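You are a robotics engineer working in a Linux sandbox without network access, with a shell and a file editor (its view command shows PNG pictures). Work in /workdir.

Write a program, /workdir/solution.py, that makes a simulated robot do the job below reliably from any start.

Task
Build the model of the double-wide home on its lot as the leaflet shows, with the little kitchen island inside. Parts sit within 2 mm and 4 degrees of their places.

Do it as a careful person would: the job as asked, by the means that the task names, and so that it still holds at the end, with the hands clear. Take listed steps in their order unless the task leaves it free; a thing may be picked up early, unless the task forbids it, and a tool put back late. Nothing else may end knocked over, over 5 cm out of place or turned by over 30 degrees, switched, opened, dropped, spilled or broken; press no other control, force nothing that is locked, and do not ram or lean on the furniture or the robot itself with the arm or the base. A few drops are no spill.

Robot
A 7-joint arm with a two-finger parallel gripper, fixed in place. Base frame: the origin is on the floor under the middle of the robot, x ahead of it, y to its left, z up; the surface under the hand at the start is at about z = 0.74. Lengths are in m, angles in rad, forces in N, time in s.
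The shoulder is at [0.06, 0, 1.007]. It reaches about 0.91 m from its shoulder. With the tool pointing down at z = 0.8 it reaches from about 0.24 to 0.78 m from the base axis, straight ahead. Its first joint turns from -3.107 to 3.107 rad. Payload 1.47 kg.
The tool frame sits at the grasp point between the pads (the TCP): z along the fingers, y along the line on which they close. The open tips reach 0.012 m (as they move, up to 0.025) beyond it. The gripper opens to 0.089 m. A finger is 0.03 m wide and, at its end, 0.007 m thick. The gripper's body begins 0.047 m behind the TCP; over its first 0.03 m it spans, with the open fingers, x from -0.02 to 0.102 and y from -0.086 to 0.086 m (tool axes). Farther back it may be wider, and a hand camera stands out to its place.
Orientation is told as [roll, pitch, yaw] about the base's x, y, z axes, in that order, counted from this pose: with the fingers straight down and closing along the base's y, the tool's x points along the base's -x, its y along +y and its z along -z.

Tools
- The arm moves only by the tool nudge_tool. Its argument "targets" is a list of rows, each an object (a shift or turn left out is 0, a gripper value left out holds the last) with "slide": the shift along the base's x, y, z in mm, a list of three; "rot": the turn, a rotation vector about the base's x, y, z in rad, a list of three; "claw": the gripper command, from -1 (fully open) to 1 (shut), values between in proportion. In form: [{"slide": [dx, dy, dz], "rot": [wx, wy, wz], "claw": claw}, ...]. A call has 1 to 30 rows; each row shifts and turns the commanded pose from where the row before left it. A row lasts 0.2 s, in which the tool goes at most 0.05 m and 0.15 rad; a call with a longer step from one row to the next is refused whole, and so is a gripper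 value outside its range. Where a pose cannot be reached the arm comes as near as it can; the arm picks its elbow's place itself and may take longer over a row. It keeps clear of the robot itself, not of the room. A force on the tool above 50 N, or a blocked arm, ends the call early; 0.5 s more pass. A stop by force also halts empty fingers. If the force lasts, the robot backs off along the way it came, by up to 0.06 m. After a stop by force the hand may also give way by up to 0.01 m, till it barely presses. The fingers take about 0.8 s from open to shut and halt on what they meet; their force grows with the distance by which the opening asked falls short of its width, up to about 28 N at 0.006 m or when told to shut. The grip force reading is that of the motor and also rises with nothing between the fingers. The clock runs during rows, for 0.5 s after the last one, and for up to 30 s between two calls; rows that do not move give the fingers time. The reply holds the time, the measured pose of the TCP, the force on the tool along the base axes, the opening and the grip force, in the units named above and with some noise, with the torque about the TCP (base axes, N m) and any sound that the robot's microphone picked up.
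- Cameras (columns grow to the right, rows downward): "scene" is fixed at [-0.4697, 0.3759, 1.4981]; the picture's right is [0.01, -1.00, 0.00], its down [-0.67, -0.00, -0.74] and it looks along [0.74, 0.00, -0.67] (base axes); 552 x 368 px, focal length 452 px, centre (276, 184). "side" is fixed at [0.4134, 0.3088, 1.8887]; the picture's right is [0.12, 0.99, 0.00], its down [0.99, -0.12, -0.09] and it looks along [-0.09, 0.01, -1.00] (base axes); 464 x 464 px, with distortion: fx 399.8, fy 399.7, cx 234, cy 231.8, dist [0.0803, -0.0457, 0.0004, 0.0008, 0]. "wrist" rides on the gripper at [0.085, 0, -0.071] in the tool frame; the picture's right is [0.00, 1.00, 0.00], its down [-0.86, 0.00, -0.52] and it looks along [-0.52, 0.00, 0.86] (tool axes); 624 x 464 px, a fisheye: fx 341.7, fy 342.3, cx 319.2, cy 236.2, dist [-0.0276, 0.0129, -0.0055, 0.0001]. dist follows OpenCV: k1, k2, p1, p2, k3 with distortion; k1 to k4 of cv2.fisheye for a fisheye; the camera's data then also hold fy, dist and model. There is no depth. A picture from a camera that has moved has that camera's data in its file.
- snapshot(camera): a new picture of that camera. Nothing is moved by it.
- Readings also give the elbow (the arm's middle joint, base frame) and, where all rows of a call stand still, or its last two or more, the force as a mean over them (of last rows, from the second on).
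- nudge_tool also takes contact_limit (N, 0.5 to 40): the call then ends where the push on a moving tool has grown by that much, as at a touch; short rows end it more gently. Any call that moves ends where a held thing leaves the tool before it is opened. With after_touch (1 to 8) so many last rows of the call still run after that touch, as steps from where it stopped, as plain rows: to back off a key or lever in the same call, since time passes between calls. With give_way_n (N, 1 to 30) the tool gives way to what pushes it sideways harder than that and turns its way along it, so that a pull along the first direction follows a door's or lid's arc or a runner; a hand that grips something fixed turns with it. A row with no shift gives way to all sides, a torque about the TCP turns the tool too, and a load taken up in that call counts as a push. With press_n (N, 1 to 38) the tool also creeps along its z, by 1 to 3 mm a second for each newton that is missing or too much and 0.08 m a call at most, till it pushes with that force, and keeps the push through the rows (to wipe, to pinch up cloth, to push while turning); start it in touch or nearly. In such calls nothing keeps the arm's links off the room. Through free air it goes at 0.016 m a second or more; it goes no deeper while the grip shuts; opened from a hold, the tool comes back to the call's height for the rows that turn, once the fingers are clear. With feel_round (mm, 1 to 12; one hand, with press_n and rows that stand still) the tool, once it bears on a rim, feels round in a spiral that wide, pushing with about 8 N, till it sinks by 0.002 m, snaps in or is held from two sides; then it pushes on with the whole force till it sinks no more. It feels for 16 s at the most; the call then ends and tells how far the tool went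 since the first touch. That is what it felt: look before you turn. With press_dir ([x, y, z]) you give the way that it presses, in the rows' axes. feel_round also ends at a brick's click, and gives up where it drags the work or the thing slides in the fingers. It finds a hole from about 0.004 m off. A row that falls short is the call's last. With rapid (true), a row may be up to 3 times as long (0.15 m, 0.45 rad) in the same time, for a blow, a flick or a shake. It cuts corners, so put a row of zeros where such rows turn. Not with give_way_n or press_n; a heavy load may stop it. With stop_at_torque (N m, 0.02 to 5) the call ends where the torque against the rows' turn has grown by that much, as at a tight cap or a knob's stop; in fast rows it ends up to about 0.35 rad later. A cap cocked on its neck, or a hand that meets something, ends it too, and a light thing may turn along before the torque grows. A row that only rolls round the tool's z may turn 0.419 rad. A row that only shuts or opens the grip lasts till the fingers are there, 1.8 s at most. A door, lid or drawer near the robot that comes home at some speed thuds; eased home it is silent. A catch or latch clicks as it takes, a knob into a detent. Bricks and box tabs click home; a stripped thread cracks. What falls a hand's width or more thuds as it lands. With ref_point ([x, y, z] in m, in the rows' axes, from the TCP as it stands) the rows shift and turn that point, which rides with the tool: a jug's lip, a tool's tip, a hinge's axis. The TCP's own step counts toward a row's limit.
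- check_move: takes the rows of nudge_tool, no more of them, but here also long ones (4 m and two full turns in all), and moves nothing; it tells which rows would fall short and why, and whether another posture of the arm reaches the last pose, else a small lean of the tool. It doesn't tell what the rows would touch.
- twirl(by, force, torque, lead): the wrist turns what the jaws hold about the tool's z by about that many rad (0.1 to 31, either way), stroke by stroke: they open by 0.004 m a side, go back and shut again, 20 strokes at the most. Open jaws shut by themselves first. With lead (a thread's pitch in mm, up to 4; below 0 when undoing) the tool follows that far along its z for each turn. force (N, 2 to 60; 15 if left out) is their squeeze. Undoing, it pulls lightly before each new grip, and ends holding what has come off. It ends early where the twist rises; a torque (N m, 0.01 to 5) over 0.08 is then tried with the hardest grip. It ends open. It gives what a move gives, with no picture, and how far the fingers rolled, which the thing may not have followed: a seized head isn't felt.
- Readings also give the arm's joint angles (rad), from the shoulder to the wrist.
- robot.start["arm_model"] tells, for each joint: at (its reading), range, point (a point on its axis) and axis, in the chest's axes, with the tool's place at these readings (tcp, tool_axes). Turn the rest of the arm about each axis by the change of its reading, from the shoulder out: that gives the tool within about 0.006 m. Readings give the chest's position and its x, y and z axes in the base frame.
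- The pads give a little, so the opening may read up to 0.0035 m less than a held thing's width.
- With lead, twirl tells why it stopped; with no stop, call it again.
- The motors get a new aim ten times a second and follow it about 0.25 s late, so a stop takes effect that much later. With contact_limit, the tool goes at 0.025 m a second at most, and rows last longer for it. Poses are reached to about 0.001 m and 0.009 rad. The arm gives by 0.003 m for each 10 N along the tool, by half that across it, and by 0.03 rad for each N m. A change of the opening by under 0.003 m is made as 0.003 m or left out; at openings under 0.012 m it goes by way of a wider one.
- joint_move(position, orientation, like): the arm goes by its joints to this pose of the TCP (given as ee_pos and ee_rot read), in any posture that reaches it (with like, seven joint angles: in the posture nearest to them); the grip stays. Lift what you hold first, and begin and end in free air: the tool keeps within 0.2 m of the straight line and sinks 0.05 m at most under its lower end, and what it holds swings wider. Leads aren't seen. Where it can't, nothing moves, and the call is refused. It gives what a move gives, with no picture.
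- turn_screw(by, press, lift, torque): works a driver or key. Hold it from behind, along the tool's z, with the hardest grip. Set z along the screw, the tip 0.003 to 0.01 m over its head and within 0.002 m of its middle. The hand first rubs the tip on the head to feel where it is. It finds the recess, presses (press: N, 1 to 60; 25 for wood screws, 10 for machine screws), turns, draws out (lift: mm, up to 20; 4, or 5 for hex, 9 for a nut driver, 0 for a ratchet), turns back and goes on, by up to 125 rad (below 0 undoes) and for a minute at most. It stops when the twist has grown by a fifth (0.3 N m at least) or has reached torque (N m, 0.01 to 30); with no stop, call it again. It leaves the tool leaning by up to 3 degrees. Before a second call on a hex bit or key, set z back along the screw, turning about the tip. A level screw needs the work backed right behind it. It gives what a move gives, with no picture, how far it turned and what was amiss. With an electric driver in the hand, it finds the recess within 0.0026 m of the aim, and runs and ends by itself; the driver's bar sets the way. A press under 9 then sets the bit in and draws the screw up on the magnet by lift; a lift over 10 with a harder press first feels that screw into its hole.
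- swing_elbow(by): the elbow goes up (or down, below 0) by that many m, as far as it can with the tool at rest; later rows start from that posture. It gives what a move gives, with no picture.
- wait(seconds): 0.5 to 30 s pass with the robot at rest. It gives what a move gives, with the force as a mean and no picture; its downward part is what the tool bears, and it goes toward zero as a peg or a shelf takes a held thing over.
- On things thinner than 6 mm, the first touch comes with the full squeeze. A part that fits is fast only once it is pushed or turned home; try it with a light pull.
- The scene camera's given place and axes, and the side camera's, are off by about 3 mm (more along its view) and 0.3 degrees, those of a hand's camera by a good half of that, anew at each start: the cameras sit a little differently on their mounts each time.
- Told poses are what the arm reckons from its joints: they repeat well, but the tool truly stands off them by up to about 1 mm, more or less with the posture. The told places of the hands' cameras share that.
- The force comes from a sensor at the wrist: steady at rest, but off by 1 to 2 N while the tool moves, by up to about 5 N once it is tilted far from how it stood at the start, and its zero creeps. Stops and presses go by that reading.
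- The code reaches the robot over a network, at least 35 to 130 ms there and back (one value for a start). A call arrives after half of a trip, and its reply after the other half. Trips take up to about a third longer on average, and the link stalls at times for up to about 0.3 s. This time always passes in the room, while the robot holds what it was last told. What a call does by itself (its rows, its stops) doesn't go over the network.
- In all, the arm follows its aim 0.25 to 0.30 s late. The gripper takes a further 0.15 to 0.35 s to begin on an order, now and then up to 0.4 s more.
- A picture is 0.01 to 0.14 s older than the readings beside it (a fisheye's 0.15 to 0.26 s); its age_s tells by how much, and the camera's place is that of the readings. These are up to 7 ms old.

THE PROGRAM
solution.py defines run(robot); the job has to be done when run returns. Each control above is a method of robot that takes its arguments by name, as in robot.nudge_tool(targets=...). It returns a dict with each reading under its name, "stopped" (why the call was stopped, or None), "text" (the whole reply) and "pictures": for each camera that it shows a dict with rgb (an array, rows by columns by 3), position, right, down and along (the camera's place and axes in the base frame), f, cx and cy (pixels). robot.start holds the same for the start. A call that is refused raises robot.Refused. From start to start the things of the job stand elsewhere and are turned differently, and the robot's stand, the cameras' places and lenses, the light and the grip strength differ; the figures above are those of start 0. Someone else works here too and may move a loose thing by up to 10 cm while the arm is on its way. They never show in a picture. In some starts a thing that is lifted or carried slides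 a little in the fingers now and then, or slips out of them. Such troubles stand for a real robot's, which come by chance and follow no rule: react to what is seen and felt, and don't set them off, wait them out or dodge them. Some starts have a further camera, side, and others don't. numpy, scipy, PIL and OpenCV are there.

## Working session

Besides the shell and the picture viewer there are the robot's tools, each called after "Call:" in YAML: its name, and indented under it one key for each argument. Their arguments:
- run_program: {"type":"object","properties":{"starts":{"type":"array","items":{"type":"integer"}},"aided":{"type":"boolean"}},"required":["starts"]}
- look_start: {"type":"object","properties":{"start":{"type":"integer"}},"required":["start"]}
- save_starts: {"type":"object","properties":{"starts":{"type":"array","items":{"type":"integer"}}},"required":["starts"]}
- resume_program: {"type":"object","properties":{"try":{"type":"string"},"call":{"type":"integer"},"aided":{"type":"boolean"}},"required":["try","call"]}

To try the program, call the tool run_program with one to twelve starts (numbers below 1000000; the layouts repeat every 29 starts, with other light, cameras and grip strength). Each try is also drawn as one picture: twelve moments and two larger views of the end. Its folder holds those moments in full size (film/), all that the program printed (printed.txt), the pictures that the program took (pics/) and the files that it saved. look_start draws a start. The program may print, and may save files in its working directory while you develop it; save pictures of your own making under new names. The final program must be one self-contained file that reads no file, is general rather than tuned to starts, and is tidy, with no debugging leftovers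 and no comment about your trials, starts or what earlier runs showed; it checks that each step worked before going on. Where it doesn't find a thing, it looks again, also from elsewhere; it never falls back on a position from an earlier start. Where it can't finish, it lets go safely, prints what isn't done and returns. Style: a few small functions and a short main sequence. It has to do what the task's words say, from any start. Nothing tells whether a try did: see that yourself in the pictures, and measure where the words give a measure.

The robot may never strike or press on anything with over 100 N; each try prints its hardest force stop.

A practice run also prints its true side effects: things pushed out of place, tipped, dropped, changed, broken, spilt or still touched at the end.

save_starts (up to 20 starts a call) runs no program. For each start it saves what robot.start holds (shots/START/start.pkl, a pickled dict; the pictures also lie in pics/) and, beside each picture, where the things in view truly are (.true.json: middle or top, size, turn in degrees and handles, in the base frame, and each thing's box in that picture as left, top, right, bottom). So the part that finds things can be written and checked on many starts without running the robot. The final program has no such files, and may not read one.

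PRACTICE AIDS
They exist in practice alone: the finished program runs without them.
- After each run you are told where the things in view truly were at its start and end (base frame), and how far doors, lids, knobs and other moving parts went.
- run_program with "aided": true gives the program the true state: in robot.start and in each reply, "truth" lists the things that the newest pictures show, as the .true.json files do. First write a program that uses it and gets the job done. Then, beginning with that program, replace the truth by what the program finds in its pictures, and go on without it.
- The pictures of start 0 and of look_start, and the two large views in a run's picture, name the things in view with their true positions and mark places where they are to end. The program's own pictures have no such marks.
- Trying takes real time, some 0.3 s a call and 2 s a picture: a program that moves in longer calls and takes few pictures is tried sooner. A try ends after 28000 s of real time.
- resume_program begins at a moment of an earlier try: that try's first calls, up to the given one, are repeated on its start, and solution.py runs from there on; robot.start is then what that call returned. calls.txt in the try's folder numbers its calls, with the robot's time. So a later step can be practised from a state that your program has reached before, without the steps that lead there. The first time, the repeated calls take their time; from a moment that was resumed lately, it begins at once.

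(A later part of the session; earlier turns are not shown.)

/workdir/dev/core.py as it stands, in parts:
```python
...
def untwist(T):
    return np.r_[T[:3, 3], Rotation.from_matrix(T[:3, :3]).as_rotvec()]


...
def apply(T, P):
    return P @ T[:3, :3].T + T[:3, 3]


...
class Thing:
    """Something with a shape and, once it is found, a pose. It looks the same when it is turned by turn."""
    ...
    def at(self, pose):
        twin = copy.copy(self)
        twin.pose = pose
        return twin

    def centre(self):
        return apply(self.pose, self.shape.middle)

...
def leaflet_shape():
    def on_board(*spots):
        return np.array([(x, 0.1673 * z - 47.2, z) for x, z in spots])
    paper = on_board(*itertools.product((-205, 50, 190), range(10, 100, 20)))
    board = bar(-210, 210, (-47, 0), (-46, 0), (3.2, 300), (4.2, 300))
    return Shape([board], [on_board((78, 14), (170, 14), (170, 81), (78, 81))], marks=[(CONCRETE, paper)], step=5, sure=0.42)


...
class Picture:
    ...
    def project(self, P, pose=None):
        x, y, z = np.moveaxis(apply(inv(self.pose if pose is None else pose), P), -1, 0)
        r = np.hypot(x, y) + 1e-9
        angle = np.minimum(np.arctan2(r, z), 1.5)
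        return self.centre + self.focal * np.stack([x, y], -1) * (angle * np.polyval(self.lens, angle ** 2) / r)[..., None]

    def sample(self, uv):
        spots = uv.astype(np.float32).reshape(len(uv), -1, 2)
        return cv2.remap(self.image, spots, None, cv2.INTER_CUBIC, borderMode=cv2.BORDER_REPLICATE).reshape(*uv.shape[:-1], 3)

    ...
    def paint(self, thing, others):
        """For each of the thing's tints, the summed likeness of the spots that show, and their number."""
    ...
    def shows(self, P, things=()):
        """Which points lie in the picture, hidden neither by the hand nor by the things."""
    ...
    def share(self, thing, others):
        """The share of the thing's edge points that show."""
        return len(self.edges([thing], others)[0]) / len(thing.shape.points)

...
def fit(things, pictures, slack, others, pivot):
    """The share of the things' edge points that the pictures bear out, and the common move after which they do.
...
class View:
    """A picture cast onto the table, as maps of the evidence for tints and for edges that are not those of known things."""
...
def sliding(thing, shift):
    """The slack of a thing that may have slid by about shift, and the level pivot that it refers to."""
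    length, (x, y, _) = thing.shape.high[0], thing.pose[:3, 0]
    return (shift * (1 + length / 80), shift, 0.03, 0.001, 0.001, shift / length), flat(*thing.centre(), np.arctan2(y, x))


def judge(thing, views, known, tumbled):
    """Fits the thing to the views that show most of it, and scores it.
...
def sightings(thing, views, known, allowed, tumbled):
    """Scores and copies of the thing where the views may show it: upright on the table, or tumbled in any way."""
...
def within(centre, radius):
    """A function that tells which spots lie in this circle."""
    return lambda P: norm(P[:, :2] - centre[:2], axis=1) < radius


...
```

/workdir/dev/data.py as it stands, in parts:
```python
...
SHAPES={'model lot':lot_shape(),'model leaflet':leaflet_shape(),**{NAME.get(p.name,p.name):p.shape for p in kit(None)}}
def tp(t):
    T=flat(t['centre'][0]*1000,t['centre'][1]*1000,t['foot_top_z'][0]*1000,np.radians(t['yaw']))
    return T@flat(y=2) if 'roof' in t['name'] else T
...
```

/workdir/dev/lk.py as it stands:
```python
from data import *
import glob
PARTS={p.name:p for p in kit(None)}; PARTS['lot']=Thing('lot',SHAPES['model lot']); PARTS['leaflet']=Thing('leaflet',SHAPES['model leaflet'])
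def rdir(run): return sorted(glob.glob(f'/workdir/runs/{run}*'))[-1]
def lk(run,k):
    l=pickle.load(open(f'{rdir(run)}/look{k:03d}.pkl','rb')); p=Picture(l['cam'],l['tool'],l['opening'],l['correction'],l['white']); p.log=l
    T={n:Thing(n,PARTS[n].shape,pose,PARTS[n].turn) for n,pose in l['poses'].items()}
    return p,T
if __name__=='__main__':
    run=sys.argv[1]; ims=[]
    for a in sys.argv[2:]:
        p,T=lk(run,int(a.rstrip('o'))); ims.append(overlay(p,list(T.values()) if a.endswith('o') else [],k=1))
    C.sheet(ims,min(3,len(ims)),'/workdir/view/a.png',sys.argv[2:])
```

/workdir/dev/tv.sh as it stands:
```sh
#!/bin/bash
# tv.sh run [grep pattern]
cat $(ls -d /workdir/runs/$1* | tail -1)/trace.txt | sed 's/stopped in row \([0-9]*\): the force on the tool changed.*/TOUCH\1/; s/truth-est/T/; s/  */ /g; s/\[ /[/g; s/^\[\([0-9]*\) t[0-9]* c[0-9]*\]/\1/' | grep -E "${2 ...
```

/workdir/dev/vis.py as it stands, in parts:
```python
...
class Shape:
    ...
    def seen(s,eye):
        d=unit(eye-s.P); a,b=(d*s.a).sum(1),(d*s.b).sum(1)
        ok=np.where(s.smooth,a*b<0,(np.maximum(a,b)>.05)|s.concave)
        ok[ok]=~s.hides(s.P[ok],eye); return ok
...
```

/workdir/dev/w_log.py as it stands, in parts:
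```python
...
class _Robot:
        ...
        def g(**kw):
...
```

Call:
run_program:
  starts: [318,314,293,294,298,302,316,317,308,313,301,296]
  aided: true

```text
start 318: the program ran to its end; ended at 1037 s after 646 calls; force stops 0; side effects: none; picture: runs/033_start318/film.png
truly, at the start (base frame, m): model lot middle [0.392, 0.092, 0.755], turned -89.0 degrees; model chassis middle [0.372, 0.284, 0.746], turned 4.0 degrees; model chassis middle [0.39, 0.364, 0.746], turned -5.0 degrees; cream model section middle [0.376, 0.463, 0.76], turned -4.0 degrees; grey model section middle [0.408, 0.565, 0.76], turned 5.0 degrees; model island middle [0.574, 0.556, 0.746], turned -108.0 degrees; cooler roof middle [0.375, -0.115, 0.755], turned -4.0 degrees; chimney roof middle [0.403, -0.2, 0.758], turned -2.0 degrees; ridge cap middle [0.408, -0.272, 0.752], turned -1.0 degrees; model porch middle [0.588, 0.401, 0.748], turned -100.0 degrees; model stairway middle [0.575, 0.49, 0.746], turned 173.0 degrees; porch canopy middle [0.55, -0.282, 0.768], turned -117.0 degrees; model tree middle [0.553, -0.195, 0.778], turned 90.0 degrees; yard sign middle [0.432, -0.311, 0.758], turned 15.0 degrees; model leaflet middle [0.576, 0.139, 0.89], turned -91.0 degrees; wide window middle [0.706, 0.15, 1.085], slid to -0.0 (shut 0.0, open 0.3)
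truly, at the end (base frame, m): model lot middle [0.392, 0.092, 0.755], turned -89.0 degrees; model chassis middle [0.459, 0.093, 0.758], turned 91.0 degrees; model chassis middle [0.405, 0.092, 0.758], turned -89.0 degrees; cream model section middle [0.405, 0.092, 0.784], turned -89.0 degrees; grey model section middle [0.46, 0.093, 0.784], turned 91.0 degrees; model island middle [0.405, 0.131, 0.775], turned 91.0 degrees; cooler roof middle [0.403, 0.091, 0.813], turned -89.0 degrees; chimney roof middle [0.463, 0.092, 0.816], turned 91.0 degrees; ridge cap middle [0.433, 0.091, 0.819], turned 91.0 degrees; model porch middle [0.356, 0.061, 0.76], turned -89.0 degrees; model stairway middle [0.324, 0.06, 0.758], turned -89.0 degrees; porch canopy middle [0.356, 0.061, 0.78], turned -89.0 degrees; model tree middle [0.326, 0.195, 0.79], turned -78.0 degrees; yard sign middle [0.306, 0.136, 0.77], turned -89.0 degrees; model leaflet middle [0.576, 0.139, 0.89], turned -91.0 degrees; wide window middle [0.706, 0.15, 1.085], slid to -0.0 (shut 0.0, open 0.3)
truly, parts that move: wide window slides from 0 (shut) to 300 (open) mm: -0 at the start, -0 to -0 on the way, -0 at the end
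grey section: the grey section is not where it was
sign: it is not seen to sit in its seat

start 314: the program ran to its end; ended at 969 s after 593 calls; force stops 0; side effects: none; picture: runs/033_start314/film.png
truly, at the start (base frame, m): model lot middle [0.349, 0.275, 0.755], turned -50.0 degrees; model chassis middle [0.196, 0.408, 0.746], turned 40.0 degrees; model chassis middle [0.115, 0.482, 0.746], turned 46.0 degrees; cream model section middle [0.065, 0.529, 0.76], turned 44.0 degrees; grey model section middle [-0.022, 0.623, 0.76], turned -112.0 degrees; model island middle [0.217, 0.723, 0.746], turned -121.0 degrees; cooler roof middle [0.519, 0.141, 0.755], turned 47.0 degrees; chimney roof middle [0.622, 0.109, 0.758], turned 49.0 degrees; ridge cap middle [0.619, 0.017, 0.752], turned 45.0 degrees; model porch middle [0.197, 0.598, 0.748], turned -58.0 degrees; model stairway middle [0.152, 0.713, 0.746], turned 28.0 degrees; porch canopy middle [0.629, -0.055, 0.768], turned -88.0 degrees; model tree middle [0.757, 0.184, 0.778], turned -177.0 degrees; yard sign middle [0.734, 0.113, 0.758], turned 93.0 degrees; model leaflet middle [0.449, 0.447, 0.89], turned -43.0 degrees; wide window middle [0.535, 0.535, 1.085], slid to -0.0 (shut 0.0, open 0.3)
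truly, at the end (base frame, m): model lot middle [0.352, 0.273, 0.755], turned -50.0 degrees; model chassis middle [0.404, 0.316, 0.758], turned 130.0 degrees; model chassis middle [0.361, 0.281, 0.758], turned -50.0 degrees; cream model section middle [0.361, 0.281, 0.784], turned -50.0 degrees; grey model section middle [0.404, 0.316, 0.784], turned 130.0 degrees; model island middle [0.335, 0.312, 0.775], turned -49.0 degrees; cooler roof middle [0.359, 0.28, 0.813], turned -50.0 degrees; chimney roof middle [0.405, 0.318, 0.816], turned 130.0 degrees; ridge cap middle [0.382, 0.299, 0.819], turned -50.0 degrees; model porch middle [0.343, 0.227, 0.76], turned -50.0 degrees; model stairway middle [0.317, 0.206, 0.758], turned -50.0 degrees; porch canopy middle [0.343, 0.227, 0.78], turned -50.0 degrees; model tree middle [0.234, 0.312, 0.79], turned -95.0 degrees; yard sign middle [0.258, 0.253, 0.77], turned 130.0 degrees; model leaflet middle [0.449, 0.447, 0.89], turned -43.0 degrees; wide window middle [0.535, 0.535, 1.085], slid to -0.0 (shut 0.0, open 0.3)
truly, parts that move: wide window slides from 0 (shut) to 300 (open) mm: -0 at the start, -0 to -0 on the way, -0 at the end
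porch: it is not seen to sit in its seat

start 293: the program ran to its end; ended at 1063 s after 666 calls; force stops 0; side effects: none; picture: runs/033_start293/film.png
truly, at the start (base frame, m): model lot middle [0.353, 0.287, 0.755], turned -45.0 degrees; model chassis middle [0.199, 0.422, 0.746], turned 47.0 degrees; model chassis middle [0.108, 0.479, 0.746], turned 45.0 degrees; cream model section middle [0.078, 0.577, 0.76], turned 50.0 degrees; grey model section middle [-0.021, 0.64, 0.76], turned 53.0 degrees; model island middle [0.142, 0.737, 0.746], turned -142.0 degrees; cooler roof middle [0.479, 0.138, 0.755], turned 47.0 degrees; chimney roof middle [0.573, 0.051, 0.758], turned 44.0 degrees; ridge cap middle [0.613, -0.011, 0.752], turned -140.0 degrees; model porch middle [0.228, 0.683, 0.748], turned -87.0 degrees; model stairway middle [0.265, 0.627, 0.746], turned -45.0 degrees; porch canopy middle [0.641, 0.261, 0.768], turned -42.0 degrees; model tree middle [0.682, 0.166, 0.778], turned -8.0 degrees; yard sign middle [0.713, 0.231, 0.758], turned 157.0 degrees; model leaflet middle [0.454, 0.441, 0.89], turned -46.0 degrees
truly, at the end (base frame, m): model lot middle [0.354, 0.288, 0.755], turned -45.0 degrees; model chassis middle [0.362, 0.297, 0.758], turned 135.0 degrees; model chassis middle [0.401, 0.336, 0.758], turned 135.0 degrees; cream model section middle [0.363, 0.297, 0.784], turned -45.0 degrees; grey model section middle [0.401, 0.336, 0.784], turned 135.0 degrees; model island middle [0.334, 0.325, 0.775], turned 136.0 degrees; cooler roof middle [0.362, 0.296, 0.813], turned -45.0 degrees; chimney roof middle [0.403, 0.338, 0.816], turned 135.0 degrees; ridge cap middle [0.383, 0.317, 0.819], turned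 -45.0 degrees; model porch middle [0.35, 0.241, 0.76], turned -45.0 degrees; model stairway middle [0.327, 0.218, 0.758], turned -45.0 degrees; porch canopy middle [0.351, 0.241, 0.78], turned -45.0 degrees; model tree middle [0.234, 0.315, 0.79], turned -153.0 degrees; yard sign middle [0.263, 0.259, 0.77], turned -45.0 degrees; model leaflet middle [0.454, 0.441, 0.89], turned -46.0 degrees; wide window middle [0.535, 0.535, 1.085], slid to -0.0 (shut 0.0, open 0.3)
truly, parts that move: wide window slides from 0 (shut) to 300 (open) mm: -0 at the start, -0 to -0 on the way, -0 at the end
front chassis: it slipped out of the fingers
cream section: it slipped out of the fingers

start 294: the program ran to its end; ended at 1217 s after 1063 calls; force stops 0; side effects: none; picture: runs/033_start294/film.png
truly, at the start (base frame, m): model lot middle [0.449, 0.048, 0.755], turned -84.0 degrees; model chassis middle [0.434, 0.259, 0.746], turned 1.0 degrees; model chassis middle [0.449, 0.364, 0.746], turned -8.0 degrees; cream model section middle [0.361, 0.521, 0.76], turned -95.0 degrees; grey model section middle [0.472, 0.565, 0.76], turned 96.0 degrees; model island middle [0.66, 0.538, 0.746], turned 142.0 degrees; cooler roof middle [0.459, -0.16, 0.755], turned 2.0 degrees; chimney roof middle [0.43, -0.247, 0.758], turned 4.0 degrees; ridge cap middle [0.422, -0.35, 0.752], turned 10.0 degrees; model porch middle [0.613, 0.41, 0.748], turned -122.0 degrees; model stairway middle [0.56, 0.486, 0.746], turned -3.0 degrees; porch canopy middle [0.646, -0.173, 0.768], turned -92.0 degrees; model tree middle [0.585, -0.288, 0.778], turned -77.0 degrees; yard sign middle [0.608, -0.228, 0.758], turned -1.0 degrees; model leaflet middle [0.639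, 0.098, 0.89], turned -90.0 degrees; wide window middle [0.756, 0.1, 1.085], slid to -0.0 (shut 0.0, open 0.3)
truly, at the end (base frame, m): model lot middle [0.449, 0.048, 0.755], turned -84.0 degrees; model chassis middle [0.517, 0.055, 0.758], turned 96.0 degrees; model chassis middle [0.462, 0.049, 0.758], turned -84.0 degrees; cream model section middle [0.462, 0.049, 0.784], turned -84.0 degrees; grey model section middle [0.517, 0.055, 0.784], turned 96.0 degrees; model island middle [0.459, 0.089, 0.775], turned 96.0 degrees; cooler roof middle [0.461, 0.049, 0.813], turned -84.0 degrees; chimney roof middle [0.519, 0.055, 0.816], turned 96.0 degrees; ridge cap middle [0.491, 0.052, 0.819], turned -84.0 degrees; model porch middle [0.417, 0.014, 0.76], turned 96.0 degrees; model stairway middle [0.384, 0.011, 0.758], turned -84.0 degrees; porch canopy middle [0.418, 0.014, 0.78], turned 96.0 degrees; model tree middle [0.374, 0.146, 0.79], turned -10.0 degrees; yard sign middle [0.36, 0.084, 0.77], turned 96.0 degrees; model leaflet middle [0.639, 0.098, 0.89], turned -90.0 degrees; wide window middle [0.756, 0.1, 1.085], slid to -0.0 (shut 0.0, open 0.3)
truly, parts that move: wide window slides from 0 (shut) to 300 (open) mm: -0 at the start, -0 to -0 on the way, -0 at the end
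island: it slipped out of the fingers
porch: it slipped out of the fingers

start 298: the program ran to its end; ended at 916 s after 589 calls; force stops 0; side effects: none; picture: runs/033_start298/film.png
truly, at the start (base frame, m): model lot middle [0.354, 0.259, 0.755], turned -44.0 degrees; model chassis middle [0.179, 0.408, 0.746], turned 47.0 degrees; model chassis middle [0.139, 0.479, 0.746], turned 50.0 degrees; cream model section middle [0.107, 0.558, 0.76], turned 44.0 degrees; grey model section middle [0.018, 0.592, 0.76], turned 51.0 degrees; model island middle [0.276, 0.664, 0.746], turned -178.0 degrees; cooler roof middle [0.508, 0.135, 0.755], turned 44.0 degrees; chimney roof middle [0.571, 0.063, 0.758], turned 39.0 degrees; ridge cap middle [0.614, -0.01, 0.752], turned 41.0 degrees; model porch middle [0.186, 0.698, 0.748], turned 147.0 degrees; model stairway middle [0.12, 0.725, 0.746], turned -108.0 degrees; porch canopy middle [0.645, 0.248, 0.768], turned 99.0 degrees; model tree middle [0.806, 0.147, 0.778], turned 92.0 degrees; yard sign middle [0.712, 0.142, 0.758], turned -157.0 degrees; model leaflet middle [0.443, 0.445, 0.89], turned -43.0 degrees; wide window middle [0.535, 0.535, 1.085], slid to -0.0 (shut 0.0, open 0.3)
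truly, at the end (base frame, m): model lot middle [0.355, 0.259, 0.755], turned -44.0 degrees; model chassis middle [0.401, 0.307, 0.758], turned 136.0 degrees; model chassis middle [0.363, 0.267, 0.758], turned 136.0 degrees; cream model section middle [0.363, 0.268, 0.784], turned -44.0 degrees; grey model section middle [0.401, 0.307, 0.784], turned 136.0 degrees; model island middle [0.335, 0.295, 0.775], turned 137.0 degrees; cooler roof middle [0.362, 0.266, 0.813], turned -44.0 degrees; chimney roof middle [0.403, 0.309, 0.816], turned 136.0 degrees; ridge cap middle [0.383, 0.287, 0.819], turned -44.0 degrees; model porch middle [0.352, 0.212, 0.76], turned 137.0 degrees; model stairway middle [0.329, 0.188, 0.758], turned -44.0 degrees; porch canopy middle [0.352, 0.213, 0.78], turned -43.0 degrees; model tree middle [0.234, 0.285, 0.79], turned -89.0 degrees; yard sign middle [0.263, 0.228, 0.77], turned 136.0 degrees; model leaflet middle [0.443, 0.445, 0.89], turned -43.0 degrees; wide window middle [0.535, 0.535, 1.085], slid to -0.0 (shut 0.0, open 0.3)
truly, parts that move: wide window slides from 0 (shut) to 300 (open) mm: -0 at the start, -0 to -0 on the way, -0 at the end
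tree: it is not seen to sit in its seat

start 302: the program ran to its end; ended at 956 s after 615 calls; force stops 0; side effects: none; picture: runs/033_start302/film.png
truly, at the start (base frame, m): model lot middle [0.303, 0.308, 0.755], turned 142.0 degrees; model chassis middle [0.147, 0.45, 0.746], turned 47.0 degrees; model chassis middle [0.095, 0.501, 0.746], turned 45.0 degrees; cream model section middle [0.061, 0.574, 0.76], turned 41.0 degrees; grey model section middle [-0.048, 0.694, 0.76], turned 151.0 degrees; model island middle [0.06, 0.73, 0.746], turned 103.0 degrees; cooler roof middle [0.474, 0.177, 0.755], turned 41.0 degrees; chimney roof middle [0.55, 0.116, 0.758], turned 50.0 degrees; ridge cap middle [0.591, 0.018, 0.752], turned -117.0 degrees; model porch middle [0.228, 0.668, 0.748], turned -15.0 degrees; model stairway middle [0.176, 0.733, 0.746], turned -161.0 degrees; porch canopy middle [0.585, 0.272, 0.768], turned -48.0 degrees; model tree middle [0.68, 0.218, 0.778], turned -70.0 degrees; yard sign middle [0.729, 0.17, 0.758], turned 111.0 degrees
truly, at the end (base frame, m): model lot middle [0.303, 0.308, 0.755], turned 142.0 degrees; model chassis middle [0.261, 0.256, 0.758], turned -38.0 degrees; model chassis middle [0.295, 0.299, 0.758], turned 142.0 degrees; cream model section middle [0.295, 0.299, 0.784], turned 141.0 degrees; grey model section middle [0.261, 0.256, 0.784], turned -39.0 degrees; model island middle [0.327, 0.274, 0.775], turned -39.0 degrees; cooler roof middle [0.297, 0.301, 0.813], turned 141.0 degrees; chimney roof middle [0.259, 0.254, 0.816], turned -39.0 degrees; ridge cap middle [0.279, 0.278, 0.819], turned -38.0 degrees; model porch middle [0.302, 0.356, 0.76], turned 142.0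 degrees; model stairway middle [0.323, 0.381, 0.758], turned 141.0 degrees; porch canopy middle [0.302, 0.356, 0.78], turned 142.0 degrees; model tree middle [0.426, 0.293, 0.79], turned -2.0 degrees; yard sign middle [0.391, 0.347, 0.77], turned -39.0 degrees; model leaflet middle [0.422, 0.481, 0.89], turned -45.0 degrees; wide window middle [0.499, 0.57, 1.085], slid to -0.0 (shut 0.0, open 0.3)
truly, parts that move: wide window slides from 0 (shut) to 300 (open) mm: -0 at the start, -0 to -0 on the way, -0 at the end
island: it is not seen to sit in its seat
stairway: the place is out of reach

start 316: the program ran to its end; ended at 968 s after 616 calls; force stops 0; side effects: none; picture: runs/033_start316/film.png
truly, at the start (base frame, m): model lot middle [0.311, 0.304, 0.755], turned -42.0 degrees; model chassis middle [0.146, 0.445, 0.746], turned 48.0 degrees; model chassis middle [0.115, 0.516, 0.746], turned 42.0 degrees; cream model section middle [0.05, 0.57, 0.76], turned 51.0 degrees; grey model section middle [-0.031, 0.721, 0.76], turned 122.0 degrees; model island middle [0.175, 0.755, 0.746], turned 171.0 degrees; cooler roof middle [0.454, 0.159, 0.755], turned 41.0 degrees; chimney roof middle [0.549, 0.074, 0.758], turned 48.0 degrees; ridge cap middle [0.63, 0.03, 0.752], turned -147.0 degrees; model porch middle [0.152, 0.682, 0.748], turned -115.0 degrees; model stairway middle [0.105, 0.761, 0.746], turned -63.0 degrees; porch canopy middle [0.6, 0.318, 0.768], turned -37.0 degrees; model tree middle [0.622, 0.244, 0.778], turned -46.0 degrees; yard sign middle [0.654, 0.178, 0.758], turned -115.0 degrees; model leaflet middle [0.392, 0.498, 0.89], turned -44.0 degrees; wide window middle [0.499, 0.57, 1.085], slid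 to -0.0 (shut 0.0, open 0.3)
truly, at the end (base frame, m): model lot middle [0.312, 0.304, 0.755], turned -42.0 degrees; model chassis middle [0.357, 0.355, 0.758], turned 138.0 degrees; model chassis middle [0.32, 0.314, 0.758], turned -42.0 degrees; cream model section middle [0.32, 0.314, 0.784], turned -42.0 degrees; grey model section middle [0.357, 0.355, 0.784], turned 138.0 degrees; model island middle [0.29, 0.341, 0.775], turned 138.0 degrees; cooler roof middle [0.319, 0.312, 0.813], turned -42.0 degrees; chimney roof middle [0.359, 0.356, 0.816], turned 138.0 degrees; ridge cap middle [0.339, 0.334, 0.819], turned -42.0 degrees; model porch middle [0.31, 0.258, 0.76], turned -42.0 degrees; model stairway middle [0.287, 0.234, 0.758], turned -42.0 degrees; porch canopy middle [0.31, 0.258, 0.78], turned 138.0 degrees; model tree middle [0.19, 0.327, 0.79], turned 146.0 degrees; yard sign middle [0.222, 0.272, 0.77], turned -42.0 degrees; model leaflet middle [0.392, 0.498, 0.89], turned -44.0 degrees; wide window middle [0.499, 0.57, 1.085], slid to -0.0 (shut 0.0, open 0.3)
truly, parts that move: wide window slides from 0 (shut) to 300 (open) mm: -0 at the start, -0 to -0 on the way, -0 at the end
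front chassis: it slipped out of the fingers

start 317: the program ran to its end; ended at 993 s after 626 calls; force stops 0; side effects: none; picture: runs/033_start317/film.png
truly, at the start (base frame, m): model lot middle [0.386, 0.339, 0.755], turned -44.0 degrees; model chassis middle [0.23, 0.462, 0.746], turned 44.0 degrees; model chassis middle [0.161, 0.506, 0.746], turned 36.0 degrees; cream model section middle [0.119, 0.587, 0.76], turned 43.0 degrees; grey model section middle [0.047, 0.654, 0.76], turned 60.0 degrees; model island middle [0.193, 0.75, 0.746], turned -133.0 degrees; cooler roof middle [0.54, 0.169, 0.755], turned 48.0 degrees; chimney roof middle [0.606, 0.103, 0.758], turned 45.0 degrees; ridge cap middle [0.718, 0.027, 0.752], turned 35.0 degrees; model porch middle [0.254, 0.675, 0.748], turned -6.0 degrees; model stairway middle [0.148, 0.777, 0.746], turned 125.0 degrees; porch canopy middle [0.684, 0.302, 0.768], turned 55.0 degrees; model tree middle [0.718, 0.241, 0.778], turned -180.0 degrees; yard sign middle [0.792, 0.173, 0.758], turned -168.0 degrees; model leaflet middle [0.493, 0.481, 0.89], turned -45.0 degrees
truly, at the end (base frame, m): model lot middle [0.387, 0.339, 0.755], turned -44.0 degrees; model chassis middle [0.434, 0.388, 0.758], turned -44.0 degrees; model chassis middle [0.395, 0.348, 0.758], turned -44.0 degrees; cream model section middle [0.395, 0.348, 0.784], turned -44.0 degrees; grey model section middle [0.434, 0.388, 0.784], turned 136.0 degrees; model island middle [0.367, 0.376, 0.775], turned -44.0 degrees; cooler roof middle [0.394, 0.347, 0.813], turned -44.0 degrees; chimney roof middle [0.436, 0.389, 0.816], turned 136.0 degrees; ridge cap middle [0.415, 0.368, 0.819], turned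 -44.0 degrees; model porch middle [0.384, 0.292, 0.76], turned -44.0 degrees; model stairway middle [0.361, 0.269, 0.758], turned -44.0 degrees; porch canopy middle [0.384, 0.292, 0.78], turned 136.0 degrees; model tree middle [0.266, 0.366, 0.79], turned 154.0 degrees; yard sign middle [0.295, 0.31, 0.77], turned 137.0 degrees; model leaflet middle [0.493, 0.481, 0.89], turned -45.0 degrees; wide window middle [0.57, 0.57, 1.085], slid to -0.0 (shut 0.0, open 0.3)
truly, parts that move: wide window slides from 0 (shut) to 300 (open) mm: -0 at the start, -0 to -0 on the way, -0 at the end
grey section: the grey section is not where it was

start 308: the program ran to its end; ended at 1540 s after 949 calls; force stops 0; side effects: none; picture: runs/033_start308/film.png
truly, at the start (base frame, m): model lot middle [0.384, 0.097, 0.755], turned -89.0 degrees; model chassis middle [0.386, 0.303, 0.746], turned 5.0 degrees; model chassis middle [0.412, 0.373, 0.746], turned 0.0 degrees; cream model section middle [0.43, 0.451, 0.76], turned -179.0 degrees; grey model section middle [0.383, 0.564, 0.76], turned -7.0 degrees; model island middle [0.586, 0.576, 0.746], turned -116.0 degrees; cooler roof middle [0.382, -0.097, 0.755], turned -1.0 degrees; chimney roof middle [0.38, -0.197, 0.758], turned -12.0 degrees; ridge cap middle [0.388, -0.291, 0.752], turned 0.0 degrees; model porch middle [0.598, 0.469, 0.748], turned -10.0 degrees; model stairway middle [0.522, 0.593, 0.746], turned -40.0 degrees; porch canopy middle [0.572, -0.115, 0.768], turned 7.0 degrees; model tree middle [0.575, -0.237, 0.778], turned -91.0 degrees; yard sign middle [0.584, -0.288, 0.758], turned 8.0 degrees; model leaflet middle [0.588, 0.166, 0.89], turned -90.0 degrees;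 folded yellow t-shirt middle [0.197, 0.8, 0.771], turned -89.0 degrees
truly, at the end (base frame, m): model lot middle [0.384, 0.097, 0.755], turned -89.0 degrees; model chassis middle [0.451, 0.099, 0.758], turned 91.0 degrees; model chassis middle [0.397, 0.098, 0.758], turned -89.0 degrees; cream model section middle [0.397, 0.097, 0.784], turned -89.0 degrees; grey model section middle [0.452, 0.099, 0.784], turned 91.0 degrees; model island middle [0.396, 0.138, 0.775], turned 91.0 degrees; cooler roof middle [0.395, 0.098, 0.813], turned -89.0 degrees; chimney roof middle [0.454, 0.099, 0.816], turned 91.0 degrees; ridge cap middle [0.425, 0.098, 0.819], turned 91.0 degrees; model porch middle [0.349, 0.066, 0.76], turned -89.0 degrees; model stairway middle [0.316, 0.065, 0.758], turned -89.0 degrees; porch canopy middle [0.349, 0.066, 0.78], turned -89.0 degrees; model tree middle [0.317, 0.201, 0.79], turned -113.0 degrees; yard sign middle [0.298, 0.141, 0.77], turned -89.0 degrees; model leaflet middle [0.588, 0.166, 0.89], turned -90.0 degrees; wide window middle [0.706, 0.15, 1.085], slid to -0.0 (shut 0.0, open 0.3)
truly, parts that move: wide window slides from 0 (shut) to 300 (open) mm: -0 at the start, -0 to -0 on the way, -0 at the end
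back chassis: it slipped out of the fingers
porch: it slipped out of the fingers
canopy: it slipped out of the fingers
canopy: the hand met something on its way
canopy: it slipped out of the fingers
canopy: the hand met something on its way
canopy: the hand met something on its way
canopy: the hand met something on its way
canopy: the hand met something on its way
canopy: the hand met something on its way

start 313: the program ran to its end; ended at 57 s after 39 calls; force stops 0; side effects: none; picture: runs/033_start313/film.png
truly, at the start (base frame, m): model lot middle [0.341, -0.108, 0.755], turned -87.0 degrees; model chassis middle [0.359, 0.094, 0.746], turned -3.0 degrees; model chassis middle [0.35, 0.19, 0.746], turned 0.0 degrees; cream model section middle [0.358, 0.257, 0.76], turned 0.0 degrees; grey model section middle [0.298, 0.388, 0.76], turned -146.0 degrees; model island middle [0.525, 0.297, 0.746], turned -33.0 degrees; cooler roof middle [0.329, -0.313, 0.755], turned -2.0 degrees; chimney roof middle [0.36, -0.401, 0.758], turned -1.0 degrees; ridge cap middle [0.35, -0.513, 0.752], turned -24.0 degrees; model porch middle [0.527, 0.376, 0.748], turned 176.0 degrees; model stairway middle [0.54, 0.191, 0.746], turned 91.0 degrees; porch canopy middle [0.525, -0.47, 0.768], turned 82.0 degrees; model tree middle [0.532, -0.35, 0.778], turned -146.0 degrees; yard sign middle [0.477, -0.533, 0.758], turned -77.0 degrees; model leaflet middle [0.528, -0.077, 0.89], turned -92.0 degrees; wide window middle [0.656, -0.05, 1.085], slid to -0.0 (shut 0.0, open 0.3)
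truly, at the end (base frame, m): model lot middle [0.341, -0.108, 0.755], turned -87.0 degrees; model chassis middle [0.359, 0.094, 0.746], turned -3.0 degrees; model chassis middle [0.35, 0.19, 0.746], turned 0.0 degrees; cream model section middle [0.358, 0.257, 0.76], turned 0.0 degrees; grey model section middle [0.298, 0.388, 0.76], turned -146.0 degrees; model island middle [0.525, 0.297, 0.746], turned -33.0 degrees; cooler roof middle [0.329, -0.313, 0.755], turned -2.0 degrees; chimney roof middle [0.36, -0.401, 0.758], turned -1.0 degrees; ridge cap middle [0.35, -0.513, 0.752], turned -24.0 degrees; model porch middle [0.527, 0.376, 0.748], turned 176.0 degrees; model stairway middle [0.54, 0.191, 0.746], turned 91.0 degrees; porch canopy middle [0.525, -0.47, 0.768], turned 82.0 degrees; model tree middle [0.532, -0.35, 0.778], turned -146.0 degrees; yard sign middle [0.477, -0.533, 0.758], turned -77.0 degrees
truly, parts that move: wide window slides from 0 (shut) to 300 (open) mm: -0 at the start, -0 to -0 on the way, -0 at the end
Stopped: the lot and its leaflet are not in sight
Not built in: back chassis, front chassis, grey section, cream section, island, chimney roof, cooler roof, ridge cap, porch, stairway, canopy, sign, tree

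start 301: the program ran to its end; ended at 853 s after 565 calls; force stops 0; side effects: none; picture: runs/033_start301/film.png
truly, at the start (base frame, m): model lot middle [0.352, 0.298, 0.755], turned -43.0 degrees; model chassis middle [0.197, 0.415, 0.746], turned 44.0 degrees; model chassis middle [0.133, 0.467, 0.746], turned 51.0 degrees; cream model section middle [0.098, 0.539, 0.76], turned 45.0 degrees; grey model section middle [-0.016, 0.66, 0.76], turned -48.0 degrees; model island middle [0.107, 0.678, 0.746], turned -111.0 degrees; cooler roof middle [0.497, 0.151, 0.755], turned 48.0 degrees; chimney roof middle [0.587, 0.08, 0.758], turned 49.0 degrees; ridge cap middle [0.677, 0.037, 0.752], turned 36.0 degrees; model porch middle [0.212, 0.64, 0.748], turned -52.0 degrees; model stairway middle [0.156, 0.73, 0.746], turned 88.0 degrees; porch canopy middle [0.684, 0.202, 0.768], turned 115.0 degrees; model tree middle [0.758, 0.152, 0.778], turned -116.0 degrees; yard sign middle [0.597, 0.252, 0.758], turned -137.0 degrees; model leaflet middle [0.457, 0.446, 0.89], turned -45.0 degrees; wide window middle [0.535, 0.535, 1.085], slid to -0.0 (shut 0.0, open 0.3)
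truly, at the end (base frame, m): model lot middle [0.353, 0.299, 0.755], turned -43.0 degrees; model chassis middle [0.398, 0.348, 0.758], turned 137.0 degrees; model chassis middle [0.361, 0.307, 0.758], turned -43.0 degrees; cream model section middle [0.362, 0.308, 0.784], turned -43.0 degrees; grey model section middle [0.399, 0.348, 0.784], turned 137.0 degrees; model island middle [0.332, 0.336, 0.775], turned -43.0 degrees; cooler roof middle [0.361, 0.306, 0.813], turned -43.0 degrees; chimney roof middle [0.401, 0.35, 0.816], turned 137.0 degrees; ridge cap middle [0.381, 0.328, 0.819], turned -43.0 degrees; model porch middle [0.351, 0.252, 0.76], turned -43.0 degrees; model stairway middle [0.329, 0.228, 0.758], turned -43.0 degrees; porch canopy middle [0.351, 0.252, 0.78], turned 137.0 degrees; model tree middle [0.232, 0.322, 0.79], turned -69.0 degrees; yard sign middle [0.262, 0.267, 0.77], turned 137.0 degrees; model leaflet middle [0.457, 0.446, 0.89], turned -45.0 degrees; wide window middle [0.535, 0.535, 1.085], slid to -0.0 (shut 0.0, open 0.3)
truly, parts that move: wide window slides from 0 (shut) to 300 (open) mm: -0 at the start, -0 to -0 on the way, -0 at the end

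start 296: the program ran to its end; ended at 956 s after 720 calls; force stops 0; side effects: none; picture: runs/033_start296/film.png
truly, at the start (base frame, m): model lot middle [0.382, 0.045, 0.755], turned -88.0 degrees; model chassis middle [0.394, 0.257, 0.746], turned -6.0 degrees; model chassis middle [0.425, 0.33, 0.746], turned 1.0 degrees; cream model section middle [0.372, 0.417, 0.76], turned 0.0 degrees; grey model section middle [0.375, 0.537, 0.76], turned -26.0 degrees; model island middle [0.531, 0.509, 0.746], turned -93.0 degrees; cooler roof middle [0.4, -0.165, 0.755], turned 0.0 degrees; chimney roof middle [0.395, -0.25, 0.758], turned 5.0 degrees; ridge cap middle [0.379, -0.331, 0.752], turned 177.0 degrees; model porch middle [0.532, 0.43, 0.748], turned -64.0 degrees; model stairway middle [0.573, 0.532, 0.746], turned -89.0 degrees; porch canopy middle [0.591, -0.213, 0.768], turned -174.0 degrees; model tree middle [0.589, -0.302, 0.778], turned 165.0 degrees; yard sign middle [0.527, -0.341, 0.758], turned -36.0 degrees; model leaflet middle [0.567, 0.041, 0.89], turned -90.0 degrees; red double breaker middle [0.265, -0.485, 0.777], turned -90.0 degrees
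truly, at the end (base frame, m): model lot middle [0.383, 0.044, 0.755], turned -88.0 degrees; model chassis middle [0.45, 0.046, 0.758], turned 92.0 degrees; model chassis middle [0.396, 0.045, 0.758], turned 91.0 degrees; cream model section middle [0.396, 0.045, 0.784], turned -88.0 degrees; grey model section middle [0.451, 0.047, 0.784], turned 92.0 degrees; model island middle [0.395, 0.085, 0.775], turned -89.0 degrees; cooler roof middle [0.394, 0.045, 0.813], turned -88.0 degrees; chimney roof middle [0.453, 0.047, 0.816], turned 92.0 degrees; ridge cap middle [0.424, 0.047, 0.819], turned 92.0 degrees; model porch middle [0.348, 0.013, 0.76], turned -88.0 degrees; model stairway middle [0.316, 0.013, 0.758], turned -88.0 degrees; porch canopy middle [0.349, 0.013, 0.78], turned -88.0 degrees; model tree middle [0.315, 0.148, 0.79], turned -89.0 degrees; yard sign middle [0.297, 0.087, 0.77], turned 92.0 degrees; model leaflet middle [0.567, 0.041, 0.89], turned -90.0 degrees; wide window middle [0.706, 0.1, 1.085], slid to -0.0 (shut 0.0, open 0.3)
truly, parts that move: wide window slides from 0 (shut) to 300 (open) mm: -0 at the start, -0 to -0 on the way, -0 at the end
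porch: it is not seen to sit in its seat
```

```bash
cd /workdir/dev; export OMP_NUM_THREADS=1; ./tv.sh 033_start313 | cut -c1-170; python3 lk.py 033_start313 0o 1o 2o 3o 4o 5o
```

```text
6 look 0 look_at 
6 identify lot [342. -103. 740.] T [-1.4 -5.4 0. ] yaw 0.3 tilt 0/0
6 identify leaflet - 
10 look 1 look_at 
10 identify leaflet - 
15 look 2 look_at 
15 identify leaflet - 
19 look 3 look_at 
19 identify leaflet - 
23 look 4 look_at 
23 identify leaflet - 
30 look 5 look_at 
30 identify leaflet - 
38 look 6 look_at 
38 identify leaflet - 
38 FAILED the lot and its leaflet are not in sight
39 nudge [0 0 0] -1.0 -> [-68. 343.5 1107.1] F [-0.5 -0.2 0.2] op 88.8 
39 END
```

View /workdir/view/a.png

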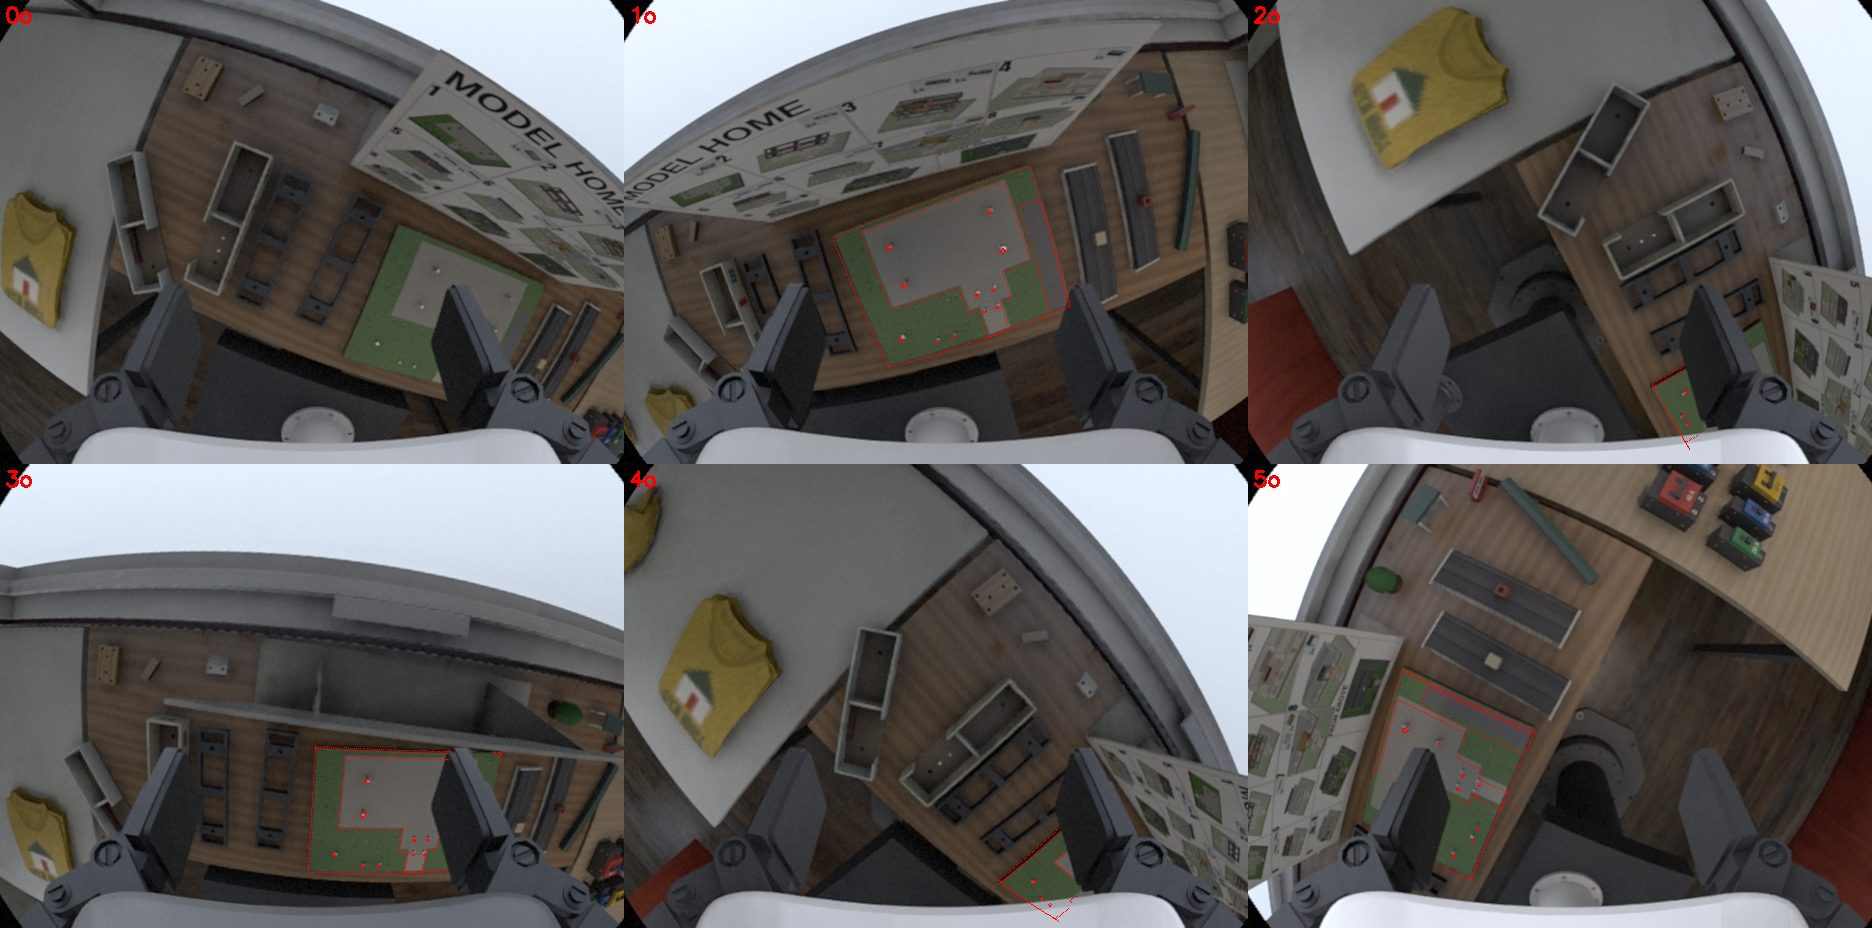

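```bash
cd /workdir/dev; export OMP_NUM_THREADS=1 OPENBLAS_NUM_THREADS=1; cat > t31.py <<'EOF'
from lk import *
np.set_printoptions(precision=2,suppress=True,linewidth=170)
run=sys.argv[1]
for k in map(int,sys.argv[2:]):
    p,T=lk(run,k); tr={t['name']:t for t in lk(run,1)[0].log['truth']}
    lot=Thing('lot',SHAPES['model lot'],tp(tr['model lot'])); L=Thing('leaflet',leaflet_shape(),tp(tr['model leaflet']))
    if k==0: p.white=lk(run,1)[0].white
    v=View(p,[lot]); g=L.at(L.pose); s=judge(g,[v],[lot],False)
    print(k,'true',round(s,2),untwist(inv(L.pose)@g.pose),'share',round(p.share(L,[lot]),2),'paint',p.paint(g,[lot]),'fit',fit([L],[p],sliding(L,2)[0],[lot],sliding(L,2)[1])[0],'white',p.white,'grain',p.grain)
    for s,t in sorted(sightings(L,[v],[lot],within(lot.centre(),450),False),key=lambda x:-x[0])[:3]: print('    ',round(s,2),untwist(inv(L.pose)@t.pose))
EOF
python3 t31.py 033_start313 0 1 3 5; for d in ../runs/03[123]*; do echo $(basename $d) $(grep "identify leaflet" $d/trace.txt | sed 's/.*identify leaflet//' | tr '\n' '|'); done
```

```text
0 true 0.39 [-3.78  0.43 -0.    0.    0.   -0.  ] share 0.55 paint [[ 2.79 15.  ]] fit 0.9024356479823424 white [44.59 47.97 52.88] grain 3.4999986
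     0.39 [-3.77  0.44 -0.   -0.    0.   -0.  ]
     0.17 [-481.9   -24.68    0.      0.      0.      3.01]
     0.17 [-396.67  122.96    0.      0.     -0.     -0.13]
1 true 0.36 [-2.86  2.98  0.    0.   -0.   -0.  ] share 0.64 paint [[ 2.83 15.  ]] fit 0.8252352811368138 white [44.59 47.97 52.88] grain 3.487464
     0.2 [-261.13   19.28   -0.01   -0.     -0.      2.91]
     0.18 [-30.13   7.92  -0.01  -0.     0.    -0.03]
     0.15 [-8.37 17.72 -0.01 -0.   -0.   -0.1 ]
3 true 0.18 [-2.1   2.77 -0.   -0.   -0.   -0.  ] share 0.2 paint [[0. 0.]] fit 0.6720517290917438 white [44.59 47.97 52.88] grain 3.1937408
     0.26 [-158.28   75.37    0.      0.     -0.     -3.1 ]
     0.22 [-280.66   70.58    0.      0.     -0.     -3.1 ]
     0.22 [-334.5    53.15   -0.01   -0.     -0.      3.14]
5 true 0.3 [ 1.47  5.16  0.    0.    0.   -0.01] share 0.36 paint [[ 1.51 10.  ]] fit 0.917149942307646 white [44.59 47.97 52.88] grain 3.528573
     0.3 [ 1.88  5.58 -0.   -0.    0.   -0.01]
     0.25 [  92.15 -106.03   -0.01   -0.     -0.      3.  ]
     0.19 [381.67 133.81   0.     0.     0.     0.11]
031_start129 [585. 59. 740.] truth-est [20. 0.4 -0. ] yaw -0.1 tilt 0/0|
031_start130 [586. 43. 740.] truth-est [24.2 -0.8 -0. ] yaw 0.0 tilt 0/0|
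031_start132 [494. 414. 740.] truth-est [14.4 10.7 0. ] yaw -0.2 tilt 0/0|
031_start135 [521. 33. 740.] truth-est [23.9 -1.4 -0. ] yaw 0.0 tilt 0/0|
031_start179 [458. 446. 740.] truth-est [14.4 14.6 0. ] yaw 0.2 tilt 0/0|
031_start196 [423. 484. 740.] truth-est [13.9 12. 0. ] yaw -0.4 tilt 0/0|
032_start136 [581. 48. 740.] truth-est [21.6 -4.2 -0. ] yaw -0.0 tilt 0/0|
032_start137 [508. 401. 740.] truth-est [11.4 14.4 -0. ] yaw 0.4 tilt 0/0|
032_start141 [590. -7. 740.] truth-est [20.7 -1.2 -0. ] yaw 0.3 tilt 0/0|
032_start144 [577. 140. 740.] truth-est [20.7 -1.3 -0. ] yaw -0.0 tilt 0/0|
032_start203 [444. 444. 740.] truth-est [14.1 12.7 -0. ] yaw -0.5 tilt 0/0|
032_start218 [458. 447. 740.] truth-est [14.2 13.7 -0. ] yaw -0.0 tilt 0/0|
032_start220 - | [642. 94. 740.] truth-est [17.7 -1.7 0. ] yaw -0.1 tilt 0/0|
032_start227 [452. 449. 740.] truth-est [11.7 13.5 -0. ] yaw 0.2 tilt 0/0|
032_start235 [454. 442. 740.] truth-est [15.2 13.9 -0. ] yaw -0.3 tilt 0/0|
032_start241 [586. 64. 740.] truth-est [18.1 -4.2 -0. ] yaw 1.6 tilt 0/0|
033_start293 [458. 442. 740.] truth-est [11.4 14. 0. ] yaw -0.0 tilt 0/0|
033_start294 [640. 97. 740.] truth-est [20. 1. -0.] yaw 0.5 tilt 0/0|
033_start296 [566. 44. 740.] truth-est [22. -2.5 -0. ] yaw -0.3 tilt 0/0|
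033_start298 [445. 449. 740.] truth-est [12.4 11.9 0. ] yaw 0.5 tilt 0/0|
033_start301 [459. 449. 740.] truth-est [13.2 11.6 -0. ] yaw 0.4 tilt 0/0|
033_start302 [425. 485. 740.] truth-est [11.9 11.3 -0. ] yaw 0.2 tilt 0/0|
033_start308 [588. 166. 740.] truth-est [21.3 0.4 -0. ] yaw -0.3 tilt 0/0|
033_start313 - | - | - | - | - | - | - |
033_start314 [452. 448. 740.] truth-est [11.4 14.2 0. ] yaw 0.7 tilt 0/0|
033_start316 [395. 502. 740.] truth-est [12. 11.3 -0. ] yaw -0.0 tilt 0/0|
033_start317 [490. 483. 740.] truth-est [17.7 13.2 -0. ] yaw -0.2 tilt 0/0|
033_start318 [578. 141. 740.] truth-est [19.5 -2. -0. ] yaw 0.3 tilt 0/0|
```

```bash
cd /workdir/dev; export OMP_NUM_THREADS=1 OPENBLAS_NUM_THREADS=1; cat > t32.py <<'EOF'
from lk import *
np.set_printoptions(precision=2,suppress=True,linewidth=170)
for d in sorted(glob.glob('/workdir/runs/03[0-3]*')+glob.glob('/workdir/runs/02[6-9]*')):
    run=d.split('/')[-1]
    try: p,T=lk(run,0); p1,T1=lk(run,2)
    except Exception as e: continue
    if 'lot' not in T1: continue
    tr={t['name']:t for k in (0,1,2) for t in lk(run,k)[0].log['truth'] or []}
    if 'model leaflet' not in tr: continue
    lot=Thing('lot',SHAPES['model lot'],tp(tr['model lot'])); L=Thing('leaflet',leaflet_shape(),tp(tr['model leaflet']))
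    p.white=p1.white
    P=apply(L.pose,L.shape.paint[0][1]); seen=p.shows(P,[lot,L]); c=p.sample(p.project(P))[seen]
    r,g,b=np.log(c/p.white).T
    print(run,p.white.round(),seen.sum(),np.median([r-g,b-g,(r+g+b)/3],1), np.std([r-g,b-g,(r+g+b)/3],1))
EOF
python3 t32.py
```

```text
028_start131 [81. 70. 62.] 15 [0.01 0.01 0.19] [0.03 0.02 0.22]
028_start133 [71. 67. 62.] 15 [0.   0.05 0.37] [0.01 0.01 0.11]
028_start135 [64. 56. 50.] 15 [-0.02 -0.03  0.21] [0.01 0.03 0.11]
028_start140 [79. 77. 76.] 15 [-0.06  0.05  0.35] [0.01 0.01 0.08]
028_start150 [86. 83. 81.] 15 [ 0.02 -0.04 -0.13] [0.01 0.02 0.11]
028_start167 [64. 56. 51.] 15 [-0.01  0.    0.33] [0.01 0.01 0.13]
031_start129 [75. 70. 62.] 15 [ 0.   -0.01  0.02] [0.01 0.01 0.11]
031_start130 [73. 65. 60.] 15 [ 0.   -0.01  0.22] [0.01 0.01 0.07]
031_start132 [78. 75. 73.] 15 [ 0.02 -0.    0.02] [0.02 0.01 0.15]
031_start135 [61. 54. 46.] 15 [0.   0.04 0.24] [0.01 0.02 0.1 ]
031_start179 [70. 66. 58.] 15 [0.01 0.   0.17] [0.01 0.01 0.11]
031_start196 [75. 71. 61.] 15 [-0.01  0.03  0.11] [0.03 0.02 0.15]
032_start136 [76. 80. 84.] 15 [ 0.02 -0.01 -0.11] [0.01 0.01 0.14]
032_start137 [53. 50. 42.] 15 [0.01 0.03 0.33] [0.05 0.05 0.28]
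032_start141 [96. 88. 76.] 15 [-0.    0.01  0.13] [0.01 0.01 0.07]
032_start144 [60. 58. 53.] 15 [-0.    0.05  0.34] [0.01 0.01 0.19]
032_start203 [78. 72. 63.] 15 [-0.02  0.05  0.32] [0.02 0.02 0.13]
032_start218 [63. 58. 55.] 15 [-0.01  0.01  0.27] [0.01 0.01 0.08]
032_start220 [70. 66. 61.] 15 [ 0.03 -0.02 -0.05] [0.02 0.02 0.14]
032_start227 [85. 80. 70.] 15 [-0.01  0.04  0.27] [0.05 0.04 0.33]
032_start235 [78. 68. 59.] 15 [-0.01  0.02  0.24] [0.01 0.01 0.11]
032_start241 [80. 75. 70.] 15 [0.   0.03 0.13] [0.01 0.01 0.07]
033_start293 [51. 49. 48.] 15 [ 0.   -0.02  0.28] [0.02 0.01 0.14]
033_start294 [74. 67. 59.] 15 [-0.01  0.05  0.17] [0.01 0.02 0.12]
033_start296 [51. 47. 44.] 15 [-0.03  0.06  0.44] [0.01 0.01 0.13]
033_start298 [60. 60. 58.] 15 [0.01 0.04 0.33] [0.03 0.02 0.18]
033_start301 [71. 68. 65.] 15 [ 0.03 -0.01 -0.1 ] [0.02 0.02 0.14]
033_start302 [101.  98.  96.] 15 [ 0.03 -0.02 -0.27] [0.03 0.03 0.21]
033_start308 [52. 51. 48.] 15 [0.   0.02 0.24] [0.01 0.02 0.17]
033_start313 [45. 48. 53.] 15 [ 0.12 -0.13  0.29] [0.02 0.01 0.13]
033_start314 [91. 83. 75.] 15 [0.   0.02 0.24] [0.03 0.02 0.17]
033_start316 [90. 83. 77.] 14 [-0.02  0.04  0.27] [0.03 0.03 0.24]
033_start317 [77. 75. 72.] 15 [-0.    0.02  0.27] [0.01 0.01 0.23]
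033_start318 [56. 57. 57.] 15 [0.01 0.01 0.27] [0.01 0.02 0.19]
```

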